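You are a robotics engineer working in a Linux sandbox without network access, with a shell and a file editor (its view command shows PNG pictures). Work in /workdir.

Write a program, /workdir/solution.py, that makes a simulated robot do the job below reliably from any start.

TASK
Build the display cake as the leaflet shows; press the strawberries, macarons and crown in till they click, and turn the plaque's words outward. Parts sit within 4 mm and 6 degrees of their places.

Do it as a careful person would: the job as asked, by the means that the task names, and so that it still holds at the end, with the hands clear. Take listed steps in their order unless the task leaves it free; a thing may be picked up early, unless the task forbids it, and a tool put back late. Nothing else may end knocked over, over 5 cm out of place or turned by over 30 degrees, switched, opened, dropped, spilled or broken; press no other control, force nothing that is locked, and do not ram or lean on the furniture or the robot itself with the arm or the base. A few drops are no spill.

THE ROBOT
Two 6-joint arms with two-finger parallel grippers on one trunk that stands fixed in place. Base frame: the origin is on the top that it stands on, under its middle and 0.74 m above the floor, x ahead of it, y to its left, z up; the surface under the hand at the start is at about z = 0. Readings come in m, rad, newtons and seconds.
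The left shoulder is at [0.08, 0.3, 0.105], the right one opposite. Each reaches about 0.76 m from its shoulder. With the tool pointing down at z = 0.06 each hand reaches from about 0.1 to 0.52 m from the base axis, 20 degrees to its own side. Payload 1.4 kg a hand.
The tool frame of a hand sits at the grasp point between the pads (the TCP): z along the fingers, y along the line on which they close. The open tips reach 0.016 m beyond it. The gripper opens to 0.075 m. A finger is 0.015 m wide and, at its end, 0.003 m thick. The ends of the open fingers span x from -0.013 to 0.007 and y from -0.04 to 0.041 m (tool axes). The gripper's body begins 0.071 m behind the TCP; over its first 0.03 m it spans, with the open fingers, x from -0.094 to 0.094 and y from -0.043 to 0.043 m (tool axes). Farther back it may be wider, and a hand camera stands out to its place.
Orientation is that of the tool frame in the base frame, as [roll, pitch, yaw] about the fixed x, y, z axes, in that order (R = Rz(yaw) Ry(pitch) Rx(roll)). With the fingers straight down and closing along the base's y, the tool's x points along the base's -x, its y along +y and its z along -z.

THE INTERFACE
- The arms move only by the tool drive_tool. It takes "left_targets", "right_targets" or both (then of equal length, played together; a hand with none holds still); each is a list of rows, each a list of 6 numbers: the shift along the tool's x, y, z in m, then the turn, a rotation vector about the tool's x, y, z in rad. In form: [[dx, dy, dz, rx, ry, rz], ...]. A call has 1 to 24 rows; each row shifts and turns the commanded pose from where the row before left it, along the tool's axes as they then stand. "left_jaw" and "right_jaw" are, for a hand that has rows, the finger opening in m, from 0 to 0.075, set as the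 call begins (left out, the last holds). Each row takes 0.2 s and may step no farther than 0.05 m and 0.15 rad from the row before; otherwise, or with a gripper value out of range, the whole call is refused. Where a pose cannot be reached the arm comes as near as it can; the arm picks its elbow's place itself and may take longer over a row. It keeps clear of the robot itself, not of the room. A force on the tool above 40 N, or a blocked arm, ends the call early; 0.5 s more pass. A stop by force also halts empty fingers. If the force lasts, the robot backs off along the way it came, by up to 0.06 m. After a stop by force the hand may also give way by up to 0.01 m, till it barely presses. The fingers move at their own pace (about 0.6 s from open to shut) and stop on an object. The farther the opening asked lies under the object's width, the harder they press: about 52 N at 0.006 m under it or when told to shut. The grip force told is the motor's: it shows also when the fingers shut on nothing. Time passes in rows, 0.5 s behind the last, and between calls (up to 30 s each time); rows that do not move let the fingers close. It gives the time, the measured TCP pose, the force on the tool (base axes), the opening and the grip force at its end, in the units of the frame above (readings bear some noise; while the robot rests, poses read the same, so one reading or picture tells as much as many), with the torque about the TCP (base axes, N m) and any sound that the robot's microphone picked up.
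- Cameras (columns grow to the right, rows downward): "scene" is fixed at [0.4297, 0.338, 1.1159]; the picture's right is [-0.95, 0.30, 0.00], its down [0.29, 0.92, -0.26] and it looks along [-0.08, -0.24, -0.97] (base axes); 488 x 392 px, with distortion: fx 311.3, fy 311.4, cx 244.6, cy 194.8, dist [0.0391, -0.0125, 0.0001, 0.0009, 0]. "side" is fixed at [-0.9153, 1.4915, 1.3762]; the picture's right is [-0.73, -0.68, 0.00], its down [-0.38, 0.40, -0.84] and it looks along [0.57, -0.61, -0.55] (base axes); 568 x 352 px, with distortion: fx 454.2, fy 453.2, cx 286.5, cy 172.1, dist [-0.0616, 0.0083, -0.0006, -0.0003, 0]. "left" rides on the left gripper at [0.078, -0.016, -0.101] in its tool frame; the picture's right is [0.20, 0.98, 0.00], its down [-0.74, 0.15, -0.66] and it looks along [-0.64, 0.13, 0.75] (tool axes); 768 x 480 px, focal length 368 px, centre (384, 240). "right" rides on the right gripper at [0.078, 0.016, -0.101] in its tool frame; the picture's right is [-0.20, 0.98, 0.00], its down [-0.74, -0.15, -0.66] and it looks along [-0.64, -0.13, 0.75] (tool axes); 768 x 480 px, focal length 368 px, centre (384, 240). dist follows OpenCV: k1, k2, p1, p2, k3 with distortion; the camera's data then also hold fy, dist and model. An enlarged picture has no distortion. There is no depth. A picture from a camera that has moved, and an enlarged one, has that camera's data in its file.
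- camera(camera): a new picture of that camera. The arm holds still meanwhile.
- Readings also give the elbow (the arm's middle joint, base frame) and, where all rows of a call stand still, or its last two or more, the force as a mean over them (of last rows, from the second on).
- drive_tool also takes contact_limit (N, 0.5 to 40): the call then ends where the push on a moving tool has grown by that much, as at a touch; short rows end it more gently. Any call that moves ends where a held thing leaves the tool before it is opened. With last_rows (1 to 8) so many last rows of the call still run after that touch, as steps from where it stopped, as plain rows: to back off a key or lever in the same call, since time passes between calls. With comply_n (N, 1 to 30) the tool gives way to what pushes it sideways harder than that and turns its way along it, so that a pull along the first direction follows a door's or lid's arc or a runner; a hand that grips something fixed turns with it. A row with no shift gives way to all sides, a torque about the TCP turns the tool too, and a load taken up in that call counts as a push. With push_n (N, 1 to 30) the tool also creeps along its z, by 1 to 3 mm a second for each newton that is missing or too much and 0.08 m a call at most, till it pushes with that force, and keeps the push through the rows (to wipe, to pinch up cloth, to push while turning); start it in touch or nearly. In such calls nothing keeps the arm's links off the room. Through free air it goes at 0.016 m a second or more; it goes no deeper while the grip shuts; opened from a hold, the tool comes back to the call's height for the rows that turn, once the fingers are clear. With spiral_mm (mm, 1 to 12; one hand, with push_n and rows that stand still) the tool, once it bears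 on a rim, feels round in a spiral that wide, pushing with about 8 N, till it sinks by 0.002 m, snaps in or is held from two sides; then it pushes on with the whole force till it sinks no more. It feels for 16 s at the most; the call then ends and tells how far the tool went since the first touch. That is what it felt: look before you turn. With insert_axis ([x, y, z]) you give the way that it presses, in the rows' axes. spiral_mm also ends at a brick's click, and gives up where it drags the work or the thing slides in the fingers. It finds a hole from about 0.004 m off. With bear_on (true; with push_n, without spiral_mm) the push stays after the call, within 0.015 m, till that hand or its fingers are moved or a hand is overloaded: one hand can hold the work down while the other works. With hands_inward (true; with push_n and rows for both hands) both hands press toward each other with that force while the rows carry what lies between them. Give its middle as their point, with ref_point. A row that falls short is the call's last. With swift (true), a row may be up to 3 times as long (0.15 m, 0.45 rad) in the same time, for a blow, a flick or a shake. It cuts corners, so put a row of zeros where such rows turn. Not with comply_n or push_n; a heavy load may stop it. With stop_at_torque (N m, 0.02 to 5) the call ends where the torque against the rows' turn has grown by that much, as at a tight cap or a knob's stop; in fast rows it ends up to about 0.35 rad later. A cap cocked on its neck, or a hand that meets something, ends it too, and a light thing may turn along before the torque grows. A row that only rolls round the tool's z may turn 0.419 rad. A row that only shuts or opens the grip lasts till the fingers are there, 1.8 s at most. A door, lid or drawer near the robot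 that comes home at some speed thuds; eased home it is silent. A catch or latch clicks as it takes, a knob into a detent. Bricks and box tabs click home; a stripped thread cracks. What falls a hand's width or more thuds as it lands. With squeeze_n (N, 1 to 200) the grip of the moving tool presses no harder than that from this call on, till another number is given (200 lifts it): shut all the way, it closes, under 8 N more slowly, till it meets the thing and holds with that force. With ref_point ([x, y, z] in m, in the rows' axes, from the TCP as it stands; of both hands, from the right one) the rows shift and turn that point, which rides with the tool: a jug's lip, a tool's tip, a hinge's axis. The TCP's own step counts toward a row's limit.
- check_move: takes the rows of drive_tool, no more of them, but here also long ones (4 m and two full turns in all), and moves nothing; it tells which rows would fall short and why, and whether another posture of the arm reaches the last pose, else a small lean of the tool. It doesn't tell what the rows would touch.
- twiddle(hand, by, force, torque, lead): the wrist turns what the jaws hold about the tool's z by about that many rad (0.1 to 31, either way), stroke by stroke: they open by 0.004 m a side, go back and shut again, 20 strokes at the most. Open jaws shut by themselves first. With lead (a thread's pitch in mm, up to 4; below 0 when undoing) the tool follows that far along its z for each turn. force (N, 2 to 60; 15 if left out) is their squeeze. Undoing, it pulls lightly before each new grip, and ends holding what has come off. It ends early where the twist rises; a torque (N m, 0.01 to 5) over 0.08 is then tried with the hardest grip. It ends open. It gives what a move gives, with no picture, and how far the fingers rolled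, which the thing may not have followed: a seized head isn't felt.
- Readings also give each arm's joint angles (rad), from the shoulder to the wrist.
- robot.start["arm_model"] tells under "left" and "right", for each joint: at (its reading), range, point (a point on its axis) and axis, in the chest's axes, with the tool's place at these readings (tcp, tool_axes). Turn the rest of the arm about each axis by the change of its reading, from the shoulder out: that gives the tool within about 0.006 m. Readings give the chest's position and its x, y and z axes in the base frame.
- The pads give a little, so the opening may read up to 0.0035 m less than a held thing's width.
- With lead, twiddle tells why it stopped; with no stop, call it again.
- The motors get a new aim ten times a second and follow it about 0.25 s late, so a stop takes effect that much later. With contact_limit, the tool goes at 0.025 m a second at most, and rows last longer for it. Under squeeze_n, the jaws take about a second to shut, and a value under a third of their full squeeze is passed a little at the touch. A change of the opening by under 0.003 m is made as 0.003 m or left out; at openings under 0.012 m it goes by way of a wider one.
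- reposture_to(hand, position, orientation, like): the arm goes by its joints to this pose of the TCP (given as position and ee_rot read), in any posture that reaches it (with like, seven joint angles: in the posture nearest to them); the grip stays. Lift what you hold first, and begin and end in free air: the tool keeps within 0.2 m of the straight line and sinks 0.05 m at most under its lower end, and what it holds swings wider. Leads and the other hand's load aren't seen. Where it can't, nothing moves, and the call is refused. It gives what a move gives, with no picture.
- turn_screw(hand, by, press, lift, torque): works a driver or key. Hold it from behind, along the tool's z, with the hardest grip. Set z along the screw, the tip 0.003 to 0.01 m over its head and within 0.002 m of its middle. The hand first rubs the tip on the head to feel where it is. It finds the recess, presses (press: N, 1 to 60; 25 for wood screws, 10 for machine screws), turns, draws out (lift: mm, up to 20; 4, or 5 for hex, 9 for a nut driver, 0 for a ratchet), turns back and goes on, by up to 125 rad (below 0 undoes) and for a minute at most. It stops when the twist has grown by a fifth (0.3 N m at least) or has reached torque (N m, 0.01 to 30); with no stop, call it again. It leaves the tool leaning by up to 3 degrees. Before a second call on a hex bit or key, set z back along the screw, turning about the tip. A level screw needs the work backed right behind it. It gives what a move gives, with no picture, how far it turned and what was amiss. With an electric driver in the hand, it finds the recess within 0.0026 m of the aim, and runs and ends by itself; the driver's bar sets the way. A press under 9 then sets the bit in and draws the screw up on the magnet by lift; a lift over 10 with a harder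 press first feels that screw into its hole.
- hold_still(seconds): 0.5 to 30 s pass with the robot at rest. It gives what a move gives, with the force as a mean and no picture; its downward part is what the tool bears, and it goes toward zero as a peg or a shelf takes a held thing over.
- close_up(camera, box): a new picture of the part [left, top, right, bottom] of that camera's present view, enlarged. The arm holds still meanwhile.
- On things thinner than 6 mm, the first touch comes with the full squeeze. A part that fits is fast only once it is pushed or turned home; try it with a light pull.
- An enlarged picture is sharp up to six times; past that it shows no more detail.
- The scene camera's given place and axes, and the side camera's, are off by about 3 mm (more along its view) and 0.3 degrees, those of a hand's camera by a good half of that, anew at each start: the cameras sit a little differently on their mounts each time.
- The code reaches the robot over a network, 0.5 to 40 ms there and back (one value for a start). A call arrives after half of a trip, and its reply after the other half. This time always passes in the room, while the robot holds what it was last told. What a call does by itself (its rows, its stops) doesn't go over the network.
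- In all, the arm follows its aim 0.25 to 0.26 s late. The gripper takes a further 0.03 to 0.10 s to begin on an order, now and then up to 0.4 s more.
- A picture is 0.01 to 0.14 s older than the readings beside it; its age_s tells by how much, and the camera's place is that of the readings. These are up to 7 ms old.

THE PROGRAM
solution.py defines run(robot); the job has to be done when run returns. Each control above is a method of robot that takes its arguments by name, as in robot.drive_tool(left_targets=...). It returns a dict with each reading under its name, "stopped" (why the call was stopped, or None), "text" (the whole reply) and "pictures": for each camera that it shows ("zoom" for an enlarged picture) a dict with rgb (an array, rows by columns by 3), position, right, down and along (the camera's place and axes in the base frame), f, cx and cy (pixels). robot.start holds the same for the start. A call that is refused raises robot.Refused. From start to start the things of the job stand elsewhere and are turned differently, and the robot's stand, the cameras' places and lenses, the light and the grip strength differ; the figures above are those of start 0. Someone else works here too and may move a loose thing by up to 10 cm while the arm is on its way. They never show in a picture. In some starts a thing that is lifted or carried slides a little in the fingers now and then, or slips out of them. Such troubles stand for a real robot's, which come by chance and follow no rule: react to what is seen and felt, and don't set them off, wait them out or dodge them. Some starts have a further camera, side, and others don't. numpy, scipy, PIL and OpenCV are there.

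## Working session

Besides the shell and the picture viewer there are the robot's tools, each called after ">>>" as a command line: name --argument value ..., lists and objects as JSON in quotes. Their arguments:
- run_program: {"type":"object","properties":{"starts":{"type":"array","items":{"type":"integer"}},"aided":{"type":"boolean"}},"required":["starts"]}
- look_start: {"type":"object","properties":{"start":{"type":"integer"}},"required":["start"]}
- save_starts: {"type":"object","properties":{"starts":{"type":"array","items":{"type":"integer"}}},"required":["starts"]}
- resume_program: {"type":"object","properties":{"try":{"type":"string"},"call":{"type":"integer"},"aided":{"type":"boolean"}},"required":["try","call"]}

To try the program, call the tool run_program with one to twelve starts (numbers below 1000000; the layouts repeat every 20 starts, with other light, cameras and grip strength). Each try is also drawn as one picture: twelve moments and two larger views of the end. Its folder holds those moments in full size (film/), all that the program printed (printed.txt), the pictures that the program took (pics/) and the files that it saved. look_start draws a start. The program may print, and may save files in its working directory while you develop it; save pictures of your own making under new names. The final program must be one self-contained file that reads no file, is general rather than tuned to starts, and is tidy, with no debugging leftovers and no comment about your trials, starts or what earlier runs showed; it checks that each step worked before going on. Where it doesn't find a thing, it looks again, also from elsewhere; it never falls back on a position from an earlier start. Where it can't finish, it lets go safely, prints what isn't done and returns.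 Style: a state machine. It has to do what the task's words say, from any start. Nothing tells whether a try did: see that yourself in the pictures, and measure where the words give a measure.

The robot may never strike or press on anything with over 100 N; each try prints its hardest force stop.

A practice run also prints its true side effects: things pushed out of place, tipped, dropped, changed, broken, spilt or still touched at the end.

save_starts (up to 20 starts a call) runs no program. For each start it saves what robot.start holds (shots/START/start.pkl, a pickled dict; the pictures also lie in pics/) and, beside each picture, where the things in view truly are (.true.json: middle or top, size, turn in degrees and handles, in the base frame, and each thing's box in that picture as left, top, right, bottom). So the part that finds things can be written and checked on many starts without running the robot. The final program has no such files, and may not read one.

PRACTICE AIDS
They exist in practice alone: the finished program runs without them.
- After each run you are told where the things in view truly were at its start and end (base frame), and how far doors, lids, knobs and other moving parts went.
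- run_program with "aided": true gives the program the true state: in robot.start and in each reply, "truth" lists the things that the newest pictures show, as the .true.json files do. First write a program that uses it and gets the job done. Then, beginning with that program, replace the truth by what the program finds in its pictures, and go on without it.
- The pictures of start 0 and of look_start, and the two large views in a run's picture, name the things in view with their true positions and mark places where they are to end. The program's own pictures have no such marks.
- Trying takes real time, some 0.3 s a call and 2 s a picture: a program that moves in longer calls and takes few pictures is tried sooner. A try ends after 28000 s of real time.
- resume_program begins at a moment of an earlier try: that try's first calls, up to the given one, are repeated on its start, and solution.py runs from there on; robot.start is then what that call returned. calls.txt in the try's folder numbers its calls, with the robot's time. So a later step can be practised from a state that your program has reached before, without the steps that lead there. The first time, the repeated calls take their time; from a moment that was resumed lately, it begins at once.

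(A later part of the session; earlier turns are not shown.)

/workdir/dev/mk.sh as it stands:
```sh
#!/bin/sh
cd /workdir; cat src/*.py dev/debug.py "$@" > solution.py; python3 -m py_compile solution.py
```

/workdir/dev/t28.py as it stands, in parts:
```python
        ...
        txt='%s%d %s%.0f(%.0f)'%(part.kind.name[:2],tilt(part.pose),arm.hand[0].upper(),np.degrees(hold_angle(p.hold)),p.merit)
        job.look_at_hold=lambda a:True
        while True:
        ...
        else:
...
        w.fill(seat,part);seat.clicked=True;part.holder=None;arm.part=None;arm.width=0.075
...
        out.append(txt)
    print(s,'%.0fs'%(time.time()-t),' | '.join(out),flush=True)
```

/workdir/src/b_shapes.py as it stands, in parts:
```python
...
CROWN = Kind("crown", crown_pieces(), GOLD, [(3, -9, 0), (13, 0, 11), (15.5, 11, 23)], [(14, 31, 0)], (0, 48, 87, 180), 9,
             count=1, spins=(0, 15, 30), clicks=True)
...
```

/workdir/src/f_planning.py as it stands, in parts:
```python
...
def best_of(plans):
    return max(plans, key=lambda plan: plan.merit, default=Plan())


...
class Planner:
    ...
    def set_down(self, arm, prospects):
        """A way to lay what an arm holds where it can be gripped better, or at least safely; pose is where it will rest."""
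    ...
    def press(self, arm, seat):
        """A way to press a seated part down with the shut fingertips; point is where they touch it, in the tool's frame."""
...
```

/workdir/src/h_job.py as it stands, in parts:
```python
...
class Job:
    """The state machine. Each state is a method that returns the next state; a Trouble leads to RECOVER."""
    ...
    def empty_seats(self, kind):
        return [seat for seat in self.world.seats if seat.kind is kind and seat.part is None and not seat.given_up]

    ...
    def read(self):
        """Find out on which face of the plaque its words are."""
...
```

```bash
        print("Not done: " + ", ".join(undone) if undone else "The cake is built.")


def run(robot):
    Job(robot).run()
E
python3 - <<'E'
p='/workdir/src/g_looking.py';s=open(p).read()
s=s.replace('''                world.forget(part)
        self.search(views)
''','''                world.forget(part)
        self.search(views)
        return views["middle"]
''')
s=s.replace('''look again at the cake and at the parts that could have moved."""''','''look again at the cake and at the loose parts. Returns the view of the cake."""''')
s=s.replace("apply(world.cake, block((-170, 120), (-130, 130), (0, 80)) / 1000))","apply(world.cake, block((-170, 120), (-130, 130), (0, 110)) / 1000))")
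open(p,'w').write(s)
p='/workdir/dev/debug.py';s=open(p).read()
a=s.index("@wrap(Eyes,'survey')");b=s.index("@wrap(Eyes,'search')")
s=s[:a]+'''@wrap(Eyes,'survey')
def _(o,self,*a): r=o(self,*a);say('resurvey',a,*wsum(self.world));return r
'''+s[b:]
a=s.index("@wrap(Eyes,'part_from_hand')");b=s.index("_fp=fit_pose")
s=s[:a]+'''_rc=recognise
def recognise(*a,**k):
    DBG['s']=_rc(*a,**k);return DBG['s']
def sq(s): return '%sq%.2f sh%.2f'%('' if s else 'NONE ',s.quality,s.share)
@wrap(Eyes,'part_from_hand')
def _(o,self,arm,part):
    prior=part.pose;r=o(self,arm,part);s=DBG['s'];k=part.kind;P=prior if s.pose is None else s.pose
    n=dump('look_'+k.name,DBG['view'],[(k.shape,P)],dict(prior=prior))
    say(n,sq(s),'moved %s turned %.0f %s'%(mm(apply(P,k.shape.centre)-apply(prior,k.shape.centre)),np.degrees(angle_between(P[:3,2],prior[:3,2])),truth_of(k,P)))
    return r
@wrap(Eyes,'part_in_hand')
def _(o,self,arm,h):
    s=o(self,arm,h);k=h.part.kind;prior=inverse(arm.tool)@h.tool@h.hold;P=prior if s.pose is None else s.pose
    n=dump(('held_' if h is arm else 'offered_')+k.name,DBG['view'],[(k.shape,P)],dict(prior=prior,tool=arm.tool,width=h.width,holder=h.tool))
    say(n,'w%.1f'%(h.width*1000),sq(s),'moved %s angle %.0f->%.0f side %s %s'%(mm(apply(P,k.shape.centre)-apply(prior,k.shape.centre)),np.degrees(hold_angle(prior)),np.degrees(hold_angle(P)),np.degrees(P[1,2]).round(1),truth_of(k,arm.tool@P)))
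    return s
'''+s[b:]
s=s.replace("say(n,'sh %.2f n %d'%(f.share,f.count),'NONE' if p is None else mm(","say(n,'sh %.2f n %d'%(f.share,f.count),mm(")
a=s.index("@wrap(Eyes,'part_in_seat')");b=s.index("@wrap(Eyes,'read_words')")
s=s[:a]+'''@wrap(World,'in_seat')
def _(o,self,view,seat):
    r=o(self,view,seat);s=DBG['s'];prior=self.cake@seat.local;P=prior if s.pose is None else s.pose
    n=dump('check_'+seat.kind.name,view,[(seat.kind.shape,P)],dict(prior=prior))
    say(n,r,sq(s),mm(difference(P,prior)).round(),'nominal',truth_of(seat.kind,prior));return r
'''+s[b:]
s=s.replace("say('   bear',r[0],', '.join","say('   bear',', '.join")
s=s.replace("r=o(self,arm,part,plan);say('   take',r,'w %.1f'","r=o(self,arm,part,plan);say('   take','w %.1f'")
s=s.replace("def _(o,self,arm,*a): o(self,arm,*a);say('calib',arm.hand,mm(arm.errors).round(),arm.calibrate(),arm.white)","def _(o,self,arm,*a): o(self,arm,*a);say('calib',arm.hand,arm.calibrated,mm(arm.errors).round(),arm.calibrate(),arm.white.round())")
s=s.replace("cv2.imwrite(name+'.jpg',_draw(view,items))\n","pass\n")
s=s.replace("pickle.dump(dict(rgb=view.rgb.astype('u1'),","pickle.dump(dict(jpg=cv2.imencode('.jpg',view.rgb.astype('u1'),[cv2.IMWRITE_JPEG_QUALITY,98,cv2.IMWRITE_JPEG_SAMPLING_FACTOR,cv2.IMWRITE_JPEG_SAMPLING_FACTOR_444])[1],")
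open(p,'w').write(s)
p='/workdir/dev/lib.py';s=open(p).read()
s=s.replace("S=shapes()\n    v=View","S=shapes()\n    if 'jpg' in d: d['rgb']=cv2.imdecode(d['jpg'],1)\n    v=View")
open(p,'w').write(s)
E
cd /workdir; du -sh runs/012_start0/pics; python3 dev/t24.py | cut -c1-200
```

```text
173M	runs/012_start0/pics
0 4.1s 19 [0.6 0.7 0.5 0.6] macaron [ 1.  0. -1.] tilt 32/0
1 15.5s 17 [0.4 0.3 0.5 0.2] 
2 3.8s 19 [0.5 0.5 0.5 0.2] 
3 4.0s 19 [0.4 0.3 0.5 0.2] 
4 4.2s 19 [0.7 0.6 0.5 0.7] macaron [ 2.  3. -1.] tilt 36/0
5 4.1s 19 [0.6 0.3 0.5 0.6] 
6 4.0s 19 [1.2 0.3 0.5 0.4] macaron [ 4.  4. -1.] tilt 34/0; macaron [ 4.  5. -1.] tilt 35/0
7 3.9s 19 [0.3 0.7 0.5 1.3] macaron [-2.  7. -3.] tilt 36/0
8 4.1s 19 [0.4 0.2 0.5 0.5] strawberry [-2. -1.  1.] tilt 90/107; strawberry [-2. -1.  1.] tilt 91/107
9 7.2s 14 [3.2 1.8 1.3 1.9] pillar [-70.   2. -26.] tilt 87/0; pillar [-40. 220. -26.] tilt 87/0; pillar [-69. 161. -26.] tilt 87/0; pillar [ 37. 283.  11.] tilt 87/90; NONE upper tier; macaron [ 11. 
10 6.8s 18 [0.7 0.5 0.5 0.8] 
11 4.2s 19 [0.7 0.6 0.5 0.7] macaron [-0. -0. -4.] tilt 31/160; strawberry [-2. -2.  2.] tilt 91/106
12 4.6s 19 [0.7 0.6 0.5 1.4] strawberry [-1. -1.  2.] tilt 91/106
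13 4.1s 19 [0.5 0.3 0.5 1.1] macaron [-2.  5. -1.] tilt 36/0
15 4.1s 19 [0.8 0.6 0.5 0.2] strawberry [-3.  0.  2.] tilt 90/106; macaron [-1.  4.  2.] tilt 4/38
16 4.2s 19 [0.6 0.3 0.5 0.4] strawberry [-1. -1.  1.] tilt 87/107
17 4.1s 19 [0.9 0.5 0.5 2.7] macaron [ 0.  5. -1.] tilt 38/0; macaron [ 2.  5. -3.] tilt 34/0
18 4.3s 19 [0.3 0.4 0.5 0.5] strawberry [0. 1. 2.] tilt 91/106; macaron [ 1.  6. -3.] tilt 35/0
19 4.4s 19 [0.6 0.3 1.  0.9] macaron [ 0.  7. -4.] tilt 39/0; macaron [-2.  4. -1.] tilt 36/0
```

```bash
cd /workdir && sed -i 's/job.look_at_hold=lambda a:True/job.look_at_hold=lambda a:True/; s/if st is State.REVIEW: break/if st is State.FINISH: break\n        if st is State.REVIEW: continue/' dev/t28.py && python3 - <<'E'
p='/workdir/dev/t28.py';s=open(p).read()
s=s.replace("""        else: txt+=' SETDOWN';seat=job.empty_seats(part.kind)[0]
""","""        else:
            p=job.planner.set_down(arm,job.prospects);part.failures+=1
            out.append(txt+' SETDOWN(%.0f)'%p.merit)
            if p: part.pose=p.pose
            else: part.failures=99
            part.holder=None;arm.part=None;arm.width=0.075;continue
""")
s=s.replace("        if part.kind.clicks: txt+='p%.0f'%best_of(job.planner.press(a,seat) for a in job.arms).merit\n","        if part.kind is CROWN: txt+='p%.0f'%best_of(job.planner.press(a,seat) for a in job.arms).merit\n")
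open(p,'w').write(s)
E
nproc; for g in "0 2 3 4" "5 6 7 8" "10 11 12 13" "15 16 17 18 19"; do (OMP_NUM_THREADS=1 OPENBLAS_NUM_THREADS=1 python3 dev/t28.py $g > /tmp/t28_${g%% *}.txt 2>&1 &) ; done; sleep 240; cat /tmp/t28_*.txt
```

```text
2
0 93s st95 L60(-7) P(-5) | st109 L-120(-8) H10(-6) P(-2) | st96 L-130(-8) H20(-6) P(-2) | st107 L-120(-9) H30(-7) P(-2) | ma2 L20(-1) P(-1) | ma1 L20(-1) P(-1) | ma32 L20(-6) P(-1) | ma158 L-170(-7) H30(-5) P(-2) | pi1 R20(-0) P(-1) | pi0 R30(-0) P(-1) | pi0 R30(-0) P(-1) | pi89 R-70(-9) H30(-2) P(-1) | ti0 R40(-2) P(-3) | cr1 L40(-3) P(-3)p-6 | ca0 R40(-1) P(-2) | ca0 L50(-3) P(-3) | ca0 R40(-3) P(-4) | ca0 R40(-7) P(-6) | pl0 L-0(-3) P(-3)
2 80s st95 L60(-6) P(-4) | st94 L60(-8) P(-4) | st108 L130(-13) H20(-8) P(-2) | st107 L110(-19) H30(-11) P(-2) | ma7 L10(-1) P(-1) | ma7 L10(-1) P(-1) | ma6 L20(-2) P(-1) | ma38 L50(-4) P(-3) | pi1 R20(-0) P(-1) | pi0 R30(-0) P(-1) | pi0 R30(-0) P(-2) | pi1 R40(-1) P(-2) | ti0 L30(-1) P(-2) | cr3 L30(-2) P(-3)p-5 | ca0 L40(-1) P(-2) | ca0 R40(-1) P(-2) | ca0 L50(-4) P(-4) | ca0 R50(-4) P(-5) | pl0 L20(-5) P(-2)
10 101s st109 L150(-10) H20(-6) P(-2) | st108 L140(-11) H20(-7) P(-2) | st109 L110(-19) H30(-11) P(-2) | NO strawberry 1/1 | ma5 L10(-1) P(-2) | ma4 L10(-1) P(-1) | ma9 L20(-2) P(-1) | ma8 L20(-2) P(-1) | pi2 R20(-0) P(-1) | pi0 R30(-0) P(-1) | pi2 R30(-0) P(-1) | pi86 R110(-5) H30(-2) P(-1) | ti0 L30(-2) P(-2) | cr6 L40(-3) P(-2)p-6 | ca0 R40(-1) P(-2) | ca0 L50(-2) P(-3) | ca0 R40(-3) P(-4) | ca0 L60(-8) P(-5) | pl0 L-0(-3) P(-3)
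11 91s st103 L-110(-9) H10(-6) P(-2) | st91 L-110(-9) H20(-7) P(-2) | st108 L-120(-10) H20(-6) P(-2) | st106 L150(-11) H30(-7) P(-2) | ma4 L20(-2) P(-1) | ma37 L30(-2) P(-1) | ma31 L60(-6) P(-4) | ma90 L130(-7) H20(-5) P(-1) | pi1 R20(-0) P(-1) | pi2 R30(-0) P(-1) | pi1 R30(-0) P(-1) | pi0 R30(-0) P(-1) | ti0 R30(-2) P(-3) | cr5 L40(-2) P(-3)p-6 | ca0 R40(-1) P(-2) | ca0 R40(-3) P(-4) | ca0 R40(-3) P(-4) | ca0 R40(-7) P(-5) | pl0 L10(-2) P(-2)
15 88s st90 L60(-7) P(-5) | st108 R160(-10) H20(-6) P(-2) | st107 R140(-11) H20(-7) P(-2) | st94 L-100(-11) H10(-7) P(-3) | ma6 L20(-1) P(-1) | ma4 L20(-1) P(-1) | ma4 L20(-2) P(-1) | ma38 L30(-2) P(-1) | pi1 R20(-0) P(-1) | pi0 R20(-0) P(-1) | pi0 R20(-0) P(-1) | pi0 R30(-1) P(-1) | ti0 L40(-2) P(-3) | cr2 R40(-2) P(-3)p-6 | ca0 R40(-1) P(-2) | ca0 R40(-3) P(-4) | ca0 R40(-3) P(-4) | ca0 R40(-6) P(-5) | pl0 L10(-2) P(-2)
16 79s st109 L-130(-7) H10(-6) P(-2) | st108 L-130(-7) H20(-6) P(-2) | st87 L70(-8) P(-6) | st110 R-70(-16) H30(-10) P(-2) | ma4 L20(-2) P(-1) | ma34 L30(-2) P(-1) | ma34 L10(-3) P(-2) | ma37 L30(-4) P(-1) | pi0 R20(-0) P(-1) | pi0 R30(-0) P(-1) | pi1 R30(-0) P(-1) | pi2 R30(-0) P(-1) | ti0 L40(-2) P(-3) | cr4 L40(-2) P(-3)p-6 | ca0 R40(-1) P(-2) | ca0 R40(-3) P(-4) | ca0 R40(-3) P(-4) | ca0 R40(-7) P(-6) | pl0 L10(-2) P(-2)
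5 100s st96 L60(-7) P(-5) | st108 L150(-10) H20(-6) P(-2) | st89 L70(-11) P(-6) | st109 L160(-11) H20(-6) P(-2) | ma5 L20(-2) P(-1) | ma8 L20(-2) P(-1) | ma10 L20(-2) P(-1) | ma38 L40(-3) P(-2) | pi1 R20(-0) P(-1) | pi1 R30(-0) P(-1) | pi1 R30(-0) P(-1) | pi79 R80(-8) H30(-2) P(-1) | ti0 R40(-2) P(-3) | cr4 L40(-2) P(-3)p-6 | ca0 R40(-1) P(-2) | ca0 R40(-3) P(-4) | ca0 R40(-3) P(-4) | ca0 L60(-8) P(-5) | pl0 L10(-2) P(-2)
6 88s st4 L20(-2) P(-2) | st93 R60(-7) P(-4) | st89 L-120(-8) H20(-6) P(-2) | st108 L-110(-9) H20(-7) P(-2) | ma37 L40(-2) P(-2) | ma35 L30(-3) P(-2) | ma33 R-20(-7) P(-6) | ma34 L-40(-15) H50(-11) P(-3) | pi1 R20(-0) P(-1) | pi1 R20(-0) P(-1) | pi0 R20(-0) P(-1) | pi88 R80(-7) H40(-3) P(-2) | ti0 R30(-1) P(-2) | cr44 L50(-3) P(-3)p-6 | ca0 R40(-1) P(-2) | ca0 R40(-3) P(-4) | ca0 R40(-4) P(-4) | ca0 R40(-6) P(-4) | pl0 L20(-2) P(-2)
```

```bash
cd /workdir && pkill -f t28.py; cat > dev/skip.py <<'E'

_J=Job.__init__
def _jinit(self,robot):
    _J(self,robot)
    for s in self.world.seats[:8]: s.given_up=True
Job.__init__=_jinit
MOST_TROUBLES=8
E
dev/mk.sh dev/skip.py && rm -rf src_v3 && cp -r src src_v3 && echo ok
```

```text
ok
```

>>> run_program --starts '[0,6,11,15]' --aided true

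```text
start 0: the program ran to its end; ended at 542 s after 340 calls; force stops 0; side effects: none; picture: runs/013_start0/film.png
truly, at the start (base frame, m): display cake middle [0.334, 0.028, 0.039], turned -97.0 degrees; cake pillar middle [0.529, -0.27, 0.009], turned 85.0 degrees; cake pillar middle [0.429, -0.25, 0.046], turned -112.0 degrees; cake pillar middle [0.391, -0.392, 0.046], turned 78.0 degrees; cake pillar middle [0.374, -0.239, 0.046], turned -36.0 degrees; upper tier middle [0.259, -0.208, 0.051], turned -57.0 degrees; model candle middle [0.362, -0.322, 0.039], turned -94.0 degrees; model candle middle [0.224, -0.359, 0.039], turned -94.0 degrees; greeting plaque middle [0.312, 0.372, 0.03], turned -94.0 degrees; model strawberry middle [0.275, 0.383, 0.023], turned -105.0 degrees; model macaron middle [0.469, 0.374, 0.025], turned -84.0 degrees; model strawberry middle [0.21, 0.339, 0.014], turned -156.0 degrees; model macaron middle [0.39, 0.156, 0.018], turned -130.0 degrees; model strawberry middle [0.3, 0.295, 0.024], turned -151.0 degrees; model macaron middle [0.454, 0.298, 0.025], turned 102.0 degrees; model strawberry middle [0.42, 0.537, 0.014], turned 9.0 degrees
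truly, at the end (base frame, m): display cake middle [0.334, 0.028, 0.039], turned -97.0 degrees; cake pillar middle [0.363, 0.062, 0.08], turned 93.0 degrees; cake pillar middle [0.276, 0.011, 0.074], turned -109.0 degrees; cake pillar middle [0.202, 0.108, 0.014], turned 89.0 degrees; cake pillar middle [0.361, 0.008, 0.08], turned -160.0 degrees; upper tier middle [0.156, 0.241, 0.051], turned 83.0 degrees; model candle middle [0.218, -0.104, 0.004], turned 139.0 degrees; model candle middle [0.416, -0.41, 0.039], turned -76.0 degrees; model candle middle [0.35, -0.381, 0.039], turned -81.0 degrees; model candle middle [0.324, -0.438, 0.039], turned -82.0 degrees; greeting plaque middle [0.312, 0.372, 0.03], turned -94.0 degrees; model strawberry middle [0.275, 0.383, 0.023], turned -105.0 degrees; model macaron middle [0.469, 0.374, 0.025], turned -84.0 degrees; model strawberry middle [0.21, 0.339, 0.014], turned -156.0 degrees; model macaron middle [0.39, 0.156, 0.018], turned -130.0 degrees; model strawberry middle [0.3, 0.295, 0.024], turned -151.0 degrees
.6 4.2 0.2] turned 8 TRUE err [9.2 6.2 0.4] tilt 1/0
[ 475] d069_look_candle q0.86 sh0.60 moved [-0.   0.6  0.5] turned 1 TRUE err [9.1 6.8 0.8] tilt 0/0
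pick: the right fingers missed the candle
[ 491] resurvey () {'candle': 1} cake [361.6  15.5] tilts pl0 st107 st95 st108 st89 ma0 ma1 ma2 ma160 ca4 ca6 ca7
[ 491] CALIBRATE
[ 491] PICK right candle tilt 7 at [ 434. -368.   38.] merit -1.1 angle 40 w 7 tool tilt 33 cpu 1.3
[ 496] d073_look_candle q0.76 sh0.64 moved [12.   5.4  1.6] turned 4 TRUE err [11.9  0.2  0.9] tilt 7/8
[ 498] d074_look_candle q0.87 sh0.55 moved [-2.6  2.3  0.6] turned 0 TRUE err [9.3 2.6 1.5] tilt 7/8
[ 504]    take w 6.5 F [-3.2  0.4 -0.2] shift [ 0.4 -0.1 -0.1]
[ 506] d075_held_candle w6.5 q0.66 sh0.86 moved [ 1.9  0.6 -8.1] angle 40->61 side -1.6 TRUE err [-0.   1.1  4.1] tilt 27/7
[ 506] PLACE right seat 16 merit -4.4 angle 61 w 8 tool tilt 61 cpu 0.2
[ 510] d076_seat sh 0.67 n 213 [0. 0. 0. 0. 0. 0.]
[ 510] d077_held_candle w6.5 q0.51 sh0.70 moved [-0.4  0.9  1.1] angle 61->61 side 0.8 TRUE err [-1.7  0.7  2.8] tilt 5/17
[ 522]    bear 3N 2.1, 2N -8.5, -4N -5.0
[ 522]    lower True [-11.1 -15.3  -5.  -11.   15.6   0.1]
[ 524]    >> heard: thud, thud
[ 525] d078_check_candle False NONE q-0.16 sh0.44 [ -1.   1.   1. -18. -10. -35.] nominal TRUE err [112.5 106.9 209.5] tilt 0/90
[ 528] d079_check_candle False NONE q-0.91 sh0.06 [-0.  0.  0. -5. -1.  3.] nominal TRUE err [112.5 106.9 209.5] tilt 0/90
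[ 531] d080_check_candle False NONE q-0.53 sh0.15 [0. 0. 0. 3. 5. 3.] nominal TRUE err [112.5 106.9 209.5] tilt 0/90
check: the candle isn't in its seat
[ 534] d081_check_candle False NONE q-0.12 sh0.21 [ 0. -0.  0.  1.  4. -2.] nominal TRUE err [112.5 106.8 209.5] tilt 0/90
[ 534] d082_check_candle False NONE q0.00 sh0.00 [0. 0. 0. 0. 0. 0.] nominal TRUE err [112.5 106.8 209.5] tilt 0/90
[ 534] d083_check_candle False NONE q-0.03 sh0.25 [  0.   1.  -0. -23.   1.   2.] nominal TRUE err [112.5 106.8 209.5] tilt 0/90
[ 534] resurvey () {'candle': 1} cake [361.6  15.5] tilts pl0 st107 st95 st108 st89 ma0 ma1 ma2 ma160 ca92 ca5 ca7
[ 534] CALIBRATE
[ 534] PICK right candle tilt 7 at [ 419. -432.   28.] merit -1.1 angle 40 w 7 tool tilt 33 cpu 1.3
[ 540] d087_look_candle NONE q-0.11 sh0.34 moved [ 36.8  10.5 -23. ] turned 83 TRUE err [ 36.9  -1.5 -33.7] tilt 88/8
pick: the candle isn't where it was
[ 542] DONE
Not done: strawberry, strawberry, strawberry, strawberry, macaron, macaron, macaron, macaron, candle, candle, candle, candle, plaque

start 6: the program ran to its end; ended at 421 s after 169 calls; force stops 0; side effects: none; picture: runs/013_start6/film.png
truly, at the start (base frame, m): display cake middle [0.364, -0.109, 0.039], turned -80.0 degrees; cake pillar middle [0.421, -0.238, 0.016], turned 176.0 degrees; cake pillar middle [0.503, -0.264, 0.046], turned 46.0 degrees; cake pillar middle [0.445, -0.528, 0.046], turned -82.0 degrees; cake pillar middle [0.443, -0.305, 0.046], turned -11.0 degrees; upper tier middle [0.34, -0.366, 0.051], turned -87.0 degrees; model candle middle [0.435, -0.459, 0.039], turned -83.0 degrees; model candle middle [0.4, -0.51, 0.039], turned -83.0 degrees; model candle middle [0.34, -0.47, 0.039], turned -83.0 degrees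; model candle middle [0.306, -0.521, 0.039], turned -83.0 degrees; greeting plaque middle [0.254, 0.213, 0.03], turned -83.0 degrees; model strawberry middle [0.218, 0.319, 0.014], turned 172.0 degrees; model macaron middle [0.395, 0.273, 0.025], turned -169.0 degrees; model strawberry middle [0.18, 0.131, 0.013], turned 147.0 degrees; model macaron middle [0.387, 0.21, 0.025], turned -83.0 degrees; model strawberry middle [0.358, 0.143, 0.034], turned -83.0 degrees
truly, at the end (base frame, m): display cake middle [0.364, -0.109, 0.039], turned -80.0 degrees; cake pillar middle [0.421, -0.237, 0.016], turned 176.0 degrees; cake pillar middle [0.503, -0.264, 0.046], turned 46.0 degrees; cake pillar middle [0.369, -0.134, 0.104], turned -23.0 degrees; cake pillar middle [0.388, -0.319, 0.019], turned 62.0 degrees; upper tier middle [0.34, -0.366, 0.051], turned -87.0 degrees; model candle middle [0.435, -0.459, 0.039], turned -83.0 degrees; model candle middle [0.4, -0.51, 0.039], turned -83.0 degrees; model candle middle [0.34, -0.47, 0.039], turned -83.0 degrees; model candle middle [0.306, -0.521, 0.039], turned -83.0 degrees; greeting plaque middle [0.254, 0.213, 0.03], turned -83.0 degrees; model strawberry middle [0.218, 0.319, 0.014], turned 172.0 degrees; model macaron middle [0.395, 0.273, 0.025], turned -169.0 degrees; model strawberry middle [0.18, 0.131, 0.013], turned 147.0 degrees; model macaron middle [0.387, 0.21, 0.025], turned -83.0 degrees; model strawberry middle [0.358, 0.143, 0.034], turned -83.0 degrees
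gle 34->25 side -1.6 TRUE err [ 0.1 -0.2 -1.3] tilt 10/5
[ 328]    bear 7N 4.6, 8N 4.5, 6N 4.7
[ 328]    lower False [ -1.3   1.7   4.7   6.5 -12.8   4.5]
[ 329] d024_seat sh 0.97 n 119 [ 0.6  0.1  1.2 -0.5 -2.2 -0.7]
[ 329] d025_held_pillar w14.7 q0.26 sh0.77 moved [-1.2 -0.2 -2.2] angle 25->28 side -2.4 TRUE err [-1.  -0.2  0.9] tilt 4/6
[ 338]    bear 6N 0.2, 6N -0.1, 6N 0.3
[ 338]    lower True [-0.7 -0.5  0.3 -5.2 -0.8 -1.8]
[ 342] d026_check_pillar True q0.10 sh0.78 [  1.   0.   1.   1.   1. -41.] nominal TRUE err [-1.3 -0.1 -0.5] tilt 0/0
[ 342] PICK right pillar tilt 2 at [ 450. -309.   36.] merit -2.0 angle 20 w 18 tool tilt 22 cpu 3.5
[ 348] d027_look_pillar q0.75 sh0.57 moved [ 9.8 -0.2  0.8] turned 6 TRUE err [10.5 -0.5 -9.7] tilt 3/0
pick: the right fingers missed the pillar
[ 358] resurvey () {} cake [ 394.6 -108.5] tilts ca0 ca0 st93 st108 st2 st88 ma9 ma35 ma36 ma38 ca2 cr46 pi90 pi1 pl0 ca1 pi90
[ 358] CALIBRATE
[ 358] PICK right pillar tilt 1 at [ 513. -268.   36.] merit -11.3 angle 40 w 18 tool tilt 40 cpu 3.8
[ 368] d031_look_pillar NONE q0.45 sh0.34 moved [-2.6 11.7  0.9] turned 9 TRUE err [ 1.1 11.3 -9.6] tilt 9/0
pick: the pillar isn't where it was
[ 380] resurvey () {} cake [ 394.6 -108.4] tilts ca0 ca0 st93 st108 st2 st88 ma9 ma35 ma36 ma38 ca2 cr46 pi90 pl0 ca1 pi90 pi0
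[ 380] CALIBRATE
[ 380] PICK right pillar tilt 0 at [ 512. -268.   36.] merit -11.6 angle 50 w 18 tool tilt 50 cpu 4.2
pick: no free way for the right arm
[ 380] resurvey () {} cake [ 394.6 -108.5] tilts ca0 ca0 st93 st108 st2 st88 ma9 ma35 ma36 ma38 ca2 cr46 pi90 pl0 ca1 pi90 pi0
[ 380] CALIBRATE
[ 380] PICK right pillar tilt 0 at [ 512. -268.   36.] merit -14.6 angle 50 w 18 tool tilt 50 cpu 3.6
pick: no free way for the right arm
[ 380] resurvey () {} cake [ 394.6 -108.5] tilts ca0 ca0 st93 st108 st2 st88 ma9 ma35 ma36 ma38 ca2 cr46 pi90 pl0 ca1 pi90 pi0
[ 380] CALIBRATE
[ 380] PICK right pillar tilt 0 at [ 512. -268.   36.] merit -17.6 angle 50 w 18 tool tilt 50 cpu 3.4
pick: no free way for the right arm
[ 380] resurvey () {} cake [ 394.6 -108.5] tilts ca0 ca0 st93 st108 st2 st88 ma9 ma35 ma36 ma38 ca2 cr46 pi90 pl0 ca1 pi90 pi0
[ 380] CALIBRATE
[ 380] PICK right pillar tilt 0 at [ 512. -268.   36.] merit -20.6 angle 50 w 18 tool tilt 50 cpu 3.8
pick: no free way for the right arm
[ 380] DONE
Not done: strawberry, strawberry, strawberry, strawberry, macaron, macaron, macaron, macaron, pillar, pillar, pillar, tier, crown, candle, candle, candle, candle, plaque

start 11: the program ran to its end; ended at 728 s after 443 calls; force stops 0; side effects: none; picture: runs/013_start11/film.png
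truly, at the start (base frame, m): display cake middle [0.339, 0.004, 0.039], turned -84.0 degrees; cake pillar middle [0.467, -0.419, 0.036], turned -167.0 degrees; cake pillar middle [0.432, -0.172, 0.046], turned 57.0 degrees; cake pillar middle [0.324, -0.374, 0.046], turned -128.0 degrees; cake pillar middle [0.449, -0.22, 0.046], turned 120.0 degrees; upper tier middle [0.328, -0.238, 0.051], turned -84.0 degrees; model candle middle [0.399, -0.334, 0.039], turned -84.0 degrees; model candle middle [0.364, -0.385, 0.039], turned -84.0 degrees; model candle middle [0.304, -0.345, 0.039], turned -84.0 degrees; model candle middle [0.27, -0.396, 0.039], turned -84.0 degrees; greeting plaque middle [0.225, 0.339, 0.03], turned -84.0 degrees; model strawberry middle [0.267, 0.447, 0.013], turned 46.0 degrees; model macaron middle [0.456, 0.154, 0.018], turned 91.0 degrees; model strawberry middle [0.198, 0.405, 0.023], turned 152.0 degrees; model macaron middle [0.353, 0.26, 0.025], turned -130.0 degrees; model strawberry middle [0.137, 0.27, 0.014], turned 124.0 degrees
truly, at the end (base frame, m): display cake middle [0.339, 0.004, 0.039], turned -84.0 degrees; cake pillar middle [0.336, 0.029, 0.104], turned -68.0 degrees; cake pillar middle [0.387, 0.035, 0.104], turned 43.0 degrees; cake pillar middle [0.341, -0.022, 0.104], turned -19.0 degrees; cake pillar middle [0.393, -0.016, 0.104], turned -164.0 degrees; upper tier middle [0.364, 0.007, 0.172], turned 6.0 degrees; model candle middle [0.388, -0.117, 0.01], turned 100.0 degrees; model candle middle [0.4, -0.138, 0.012], turned -162.0 degrees; model candle middle [0.352, -0.035, 0.188], turned -76.0 degrees; model candle middle [0.272, -0.214, 0.014], turned -172.0 degrees; greeting plaque middle [0.225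, 0.339, 0.03], turned -84.0 degrees; model strawberry middle [0.267, 0.447, 0.013], turned 46.0 degrees; model macaron middle [0.456, 0.154, 0.018], turned 91.0 degrees; model strawberry middle [0.198, 0.405, 0.023], turned 152.0 degrees; model macaron middle [0.353, 0.26, 0.025], turned -130.0 degrees; model strawberry middle [0.137, 0.27, 0.014], turned 124.0 degrees
 [ 3.1 -0.1  1.9] tilt 61/118
[ 575] HAND_OVER left  merit -13.7 angle 30 w 7 tool tilt 89 cpu 0.7
[ 590] d107_offered_candle w6.7 q0.31 sh0.64 moved [-2.5 -0.  -0.7] angle 30->30 side 1.7 TRUE err [-1.4  1.2  4.6] tilt 65/112
hand_over: the left fingers missed the candle
[ 614] d108_check_candle False NONE q0.00 sh0.00 [0. 0. 0. 0. 0. 0.] nominal TRUE err [-10.5  13.8  25.5] tilt 0/90
[ 614] d109_check_candle False NONE q0.00 sh0.00 [0. 0. 0. 0. 0. 0.] nominal TRUE err [-10.5  13.8  25.5] tilt 0/90
[ 614] d110_check_candle False NONE q-0.35 sh0.26 [ 0. -0.  0. -0.  0. 20.] nominal TRUE err [-10.5  13.8  25.5] tilt 0/90
[ 614] resurvey () {'candle': 1} cake [360.2   7.1] tilts pl0 st93 st105 st108 st96 ma2 ma2 ma38 ma90 ca92 ca90
[ 614] d114_held_candle w6.7 q0.60 sh0.70 moved [ 1.5  1.1 -1. ] angle 128->128 side 0.1 TRUE err [2.5 1.4 1.1] tilt 61/118
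[ 614] HAND_OVER left  merit -11.0 angle 30 w 7 tool tilt 88 cpu 0.8
[ 628] d115_offered_candle w6.7 q0.35 sh0.66 moved [-1.8  0.2 -0.7] angle 29->30 side 0.0 TRUE err [-0.8  0.2  2.8] tilt 65/112
hand_over: the left fingers missed the candle
[ 654] d116_check_candle False NONE q0.00 sh0.00 [0. 0. 0. 0. 0. 0.] nominal TRUE err [-10.5  13.8  25.5] tilt 0/90
[ 654] d117_check_candle False NONE q0.00 sh0.00 [0. 0. 0. 0. 0. 0.] nominal TRUE err [-10.5  13.8  25.5] tilt 0/90
[ 654] d118_check_candle False NONE q-0.36 sh0.26 [-0. -0. -0.  5. -1. 18.] nominal TRUE err [-10.5  13.8  25.5] tilt 0/90
[ 654] resurvey () {'candle': 1} cake [360.2   7.1] tilts pl0 st93 st105 st108 st96 ma2 ma2 ma38 ma90 ca92 ca90
[ 654] d122_held_candle w6.7 q0.52 sh0.74 moved [-0.   0.9 -0.7] angle 128->128 side 0.7 TRUE err [3.  2.6 1.2] tilt 61/118
[ 654] SET_DOWN
[ 669] PICK right candle tilt 90 at [ 267. -209.   14.] merit -31.3 angle 90 w 7 tool tilt 0 cpu 2.9
[ 674] d123_look_candle q0.84 sh0.80 moved [ 2.8 -2.8  0.5] turned 179 TRUE err [-3.7 -5.3  0.1] tilt 90/90
[ 679]    take w 6.7 F [-1.2  0.9  6. ] shift [-1.5  0.2 -0.2]
[ 681] d124_held_candle w6.7 q0.27 sh0.83 moved [ 0.9  0.6 -0.4] angle -90->-96 side -0.6 TRUE err [-3.8 -4.   2.4] tilt 95/88
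[ 681] HAND_OVER left  merit -9.4 angle 40 w 7 tool tilt 91 cpu 1.2
[ 692] d125_offered_candle w6.7 q0.64 sh0.66 moved [ 1.  -0.9 -0.9] angle 41->41 side -0.9 TRUE err [-3.7  2.3  3.6] tilt 59/53
hand_over: the left fingers missed the candle
[ 728] DONE
Not done: strawberry, strawberry, strawberry, strawberry, macaron, macaron, macaron, macaron, candle, candle, candle, candle, plaque

start 15: the program ran to its end; ended at 448 s after 243 calls; force stops 0; side effects: none; picture: runs/013_start15/film.png
truly, at the start (base frame, m): display cake middle [0.32, 0.004, 0.039], turned -96.0 degrees; cake pillar middle [0.388, -0.342, 0.046], turned -157.0 degrees; cake pillar middle [0.275, -0.42, 0.036], turned 168.0 degrees; cake pillar middle [0.396, -0.278, 0.046], turned -121.0 degrees; cake pillar middle [0.478, -0.204, 0.036], turned 85.0 degrees; upper tier middle [0.223, -0.222, 0.051], turned 75.0 degrees; model candle middle [0.34, -0.336, 0.039], turned -93.0 degrees; model candle middle [0.298, -0.381, 0.039], turned -93.0 degrees; model candle middle [0.246, -0.331, 0.039], turned -93.0 degrees; model candle middle [0.203, -0.376, 0.039], turned -93.0 degrees; greeting plaque middle [0.274, 0.356, 0.03], turned -93.0 degrees; model strawberry middle [0.287, 0.476, 0.013], turned 124.0 degrees; model macaron middle [0.428, 0.451, 0.013], turned 20.0 degrees; model strawberry middle [0.24, 0.218, 0.024], turned 178.0 degrees; model macaron middle [0.383, 0.358, 0.023], turned -137.0 degrees; model strawberry middle [0.316, 0.244, 0.023], turned -13.0 degrees
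truly, at the end (base frame, m): display cake middle [0.32, 0.004, 0.039], turned -96.0 degrees; cake pillar middle [0.46, -0.115, 0.009], turned -20.0 degrees; cake pillar middle [0.349, -0.009, 0.08], turned -95.0 degrees; cake pillar middle [0.354, -0.066, 0.075], turned -148.0 degrees; cake pillar middle [0.394, -0.014, 0.078], turned 21.0 degrees; upper tier middle [0.583, -0.23, 0.051], turned 35.0 degrees; model candle middle [0.34, -0.336, 0.039], turned -93.0 degrees; model candle middle [0.298, -0.381, 0.039], turned -93.0 degrees; model candle middle [0.245, -0.331, 0.039], turned -93.0 degrees; model candle middle [0.203, -0.376, 0.039], turned -93.0 degrees; greeting plaque middle [0.274, 0.356, 0.03], turned -93.0 degrees; model strawberry middle [0.287, 0.476, 0.013], turned 124.0 degrees; model macaron middle [0.428, 0.451, 0.013], turned 20.0 degrees; model strawberry middle [0.24, 0.218, 0.024], turned 178.0 degrees; model macaron middle [0.383, 0.358, 0.023], turned -137.0 degrees; model strawberry middle [0.316, 0.244, 0.023], turned -13.0 degrees
0.91 n 242 [0. 0. 0. 0. 0. 0.]
[ 323] d038_held_tier w24.8 q0.66 sh0.77 moved [0.3 0.  0.2] angle 41->41 side 0.2 TRUE err [-0.2  0.3  1.3] tilt 1/0
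[ 333]    bear 3N 0.8, 6N 0.0, -1N 1.0
[ 333]    lower True [ 0.6  0.6  1.  -7.3 -3.4 -4. ]
[ 336] d039_check_tier True q0.30 sh0.58 [  1.   0.   0. -20. -11.  12.] nominal TRUE err [-0.2  0.2 -0.5] tilt 0/0
[ 336] REVIEW
[ 342] resurvey () {} cake [341.7   2.8] tilts ca0 st90 st92 st107 st90 ma2 ma33 ma1 ma40 ca1 ca2 ca1 pl2 cr2
[ 342] PICK right crown tilt 2 at [150. 228.  16.] merit -2.3 angle 40 w 31 tool tilt 38 cpu 0.3
[ 351] d043_look_crown q0.26 sh0.67 moved [ 0.5 -0.1  1.8] turned 5 
pick: the right fingers missed the crown
[ 364]    >> heard: thud
[ 366] resurvey () {} cake [341.7   2.8] tilts ca0 st90 st92 st107 st90 ma2 ma33 ma1 ma40 ca1 ca2 ca1 pl2 cr3
[ 366] CALIBRATE
[ 366] PICK right crown tilt 3 at [150. 228.  18.] merit -5.1 angle 40 w 31 tool tilt 43 cpu 0.3
[ 374] d047_look_crown NONE q0.00 sh0.00 moved [0. 0. 0.] turned 0 
pick: the crown isn't where it was
[ 384] resurvey () {} cake [341.7   2.8] tilts ca0 st90 st92 st107 st90 ma2 ma33 ma1 ma40 ca1 ca2 ca1 pl2 cr1
[ 384] CALIBRATE
[ 384] PICK right crown tilt 1 at [149. 228.  16.] merit -2.3 angle 40 w 31 tool tilt 39 cpu 0.2
[ 393] d051_look_crown NONE q0.00 sh0.00 moved [0. 0. 0.] turned 0 
pick: the crown isn't where it was
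[ 402] resurvey () {} cake [341.7   2.8] tilts ca0 st90 st92 st107 st90 ma2 ma33 ma1 ma40 ca1 ca2 ca1 pl2 cr2
[ 402] CALIBRATE
[ 402] PICK right crown tilt 2 at [149. 228.  16.] merit -2.3 angle 40 w 31 tool tilt 39 cpu 0.3
[ 411] d055_look_crown NONE q0.00 sh0.00 moved [0. 0. 0.] turned 0 
pick: the crown isn't where it was
[ 416] resurvey () {} cake [341.7   2.7] tilts ca0 st90 st92 st107 st90 ma2 ma33 ma1 ma40 ca1 ca2 ca1 pl2 cr2
[ 416] CALIBRATE
[ 416] PICK right crown tilt 2 at [149. 228.  16.] merit -2.3 angle 40 w 31 tool tilt 38 cpu 0.3
[ 421] d059_look_crown NONE q0.00 sh0.00 moved [0. 0. 0.] turned 0 
pick: the crown isn't where it was
[ 421] resurvey () {} cake [341.6   2.7] tilts ca0 st90 st92 st107 st90 ma2 ma33 ma1 ma40 ca1 ca2 ca1 pl2 cr2
[ 421] CALIBRATE
[ 421] PICK right crown tilt 2 at [149. 228.  16.] merit -2.4 angle 40 w 31 tool tilt 38 cpu 0.2
[ 440] d063_look_crown NONE q0.00 sh0.00 moved [0. 0. 0.] turned 0 
pick: the crown isn't where it was
[ 448] DONE
Not done: strawberry, strawberry, strawberry, strawberry, macaron, macaron, macaron, macaron, crown, candle, candle, candle, candle, plaque
```

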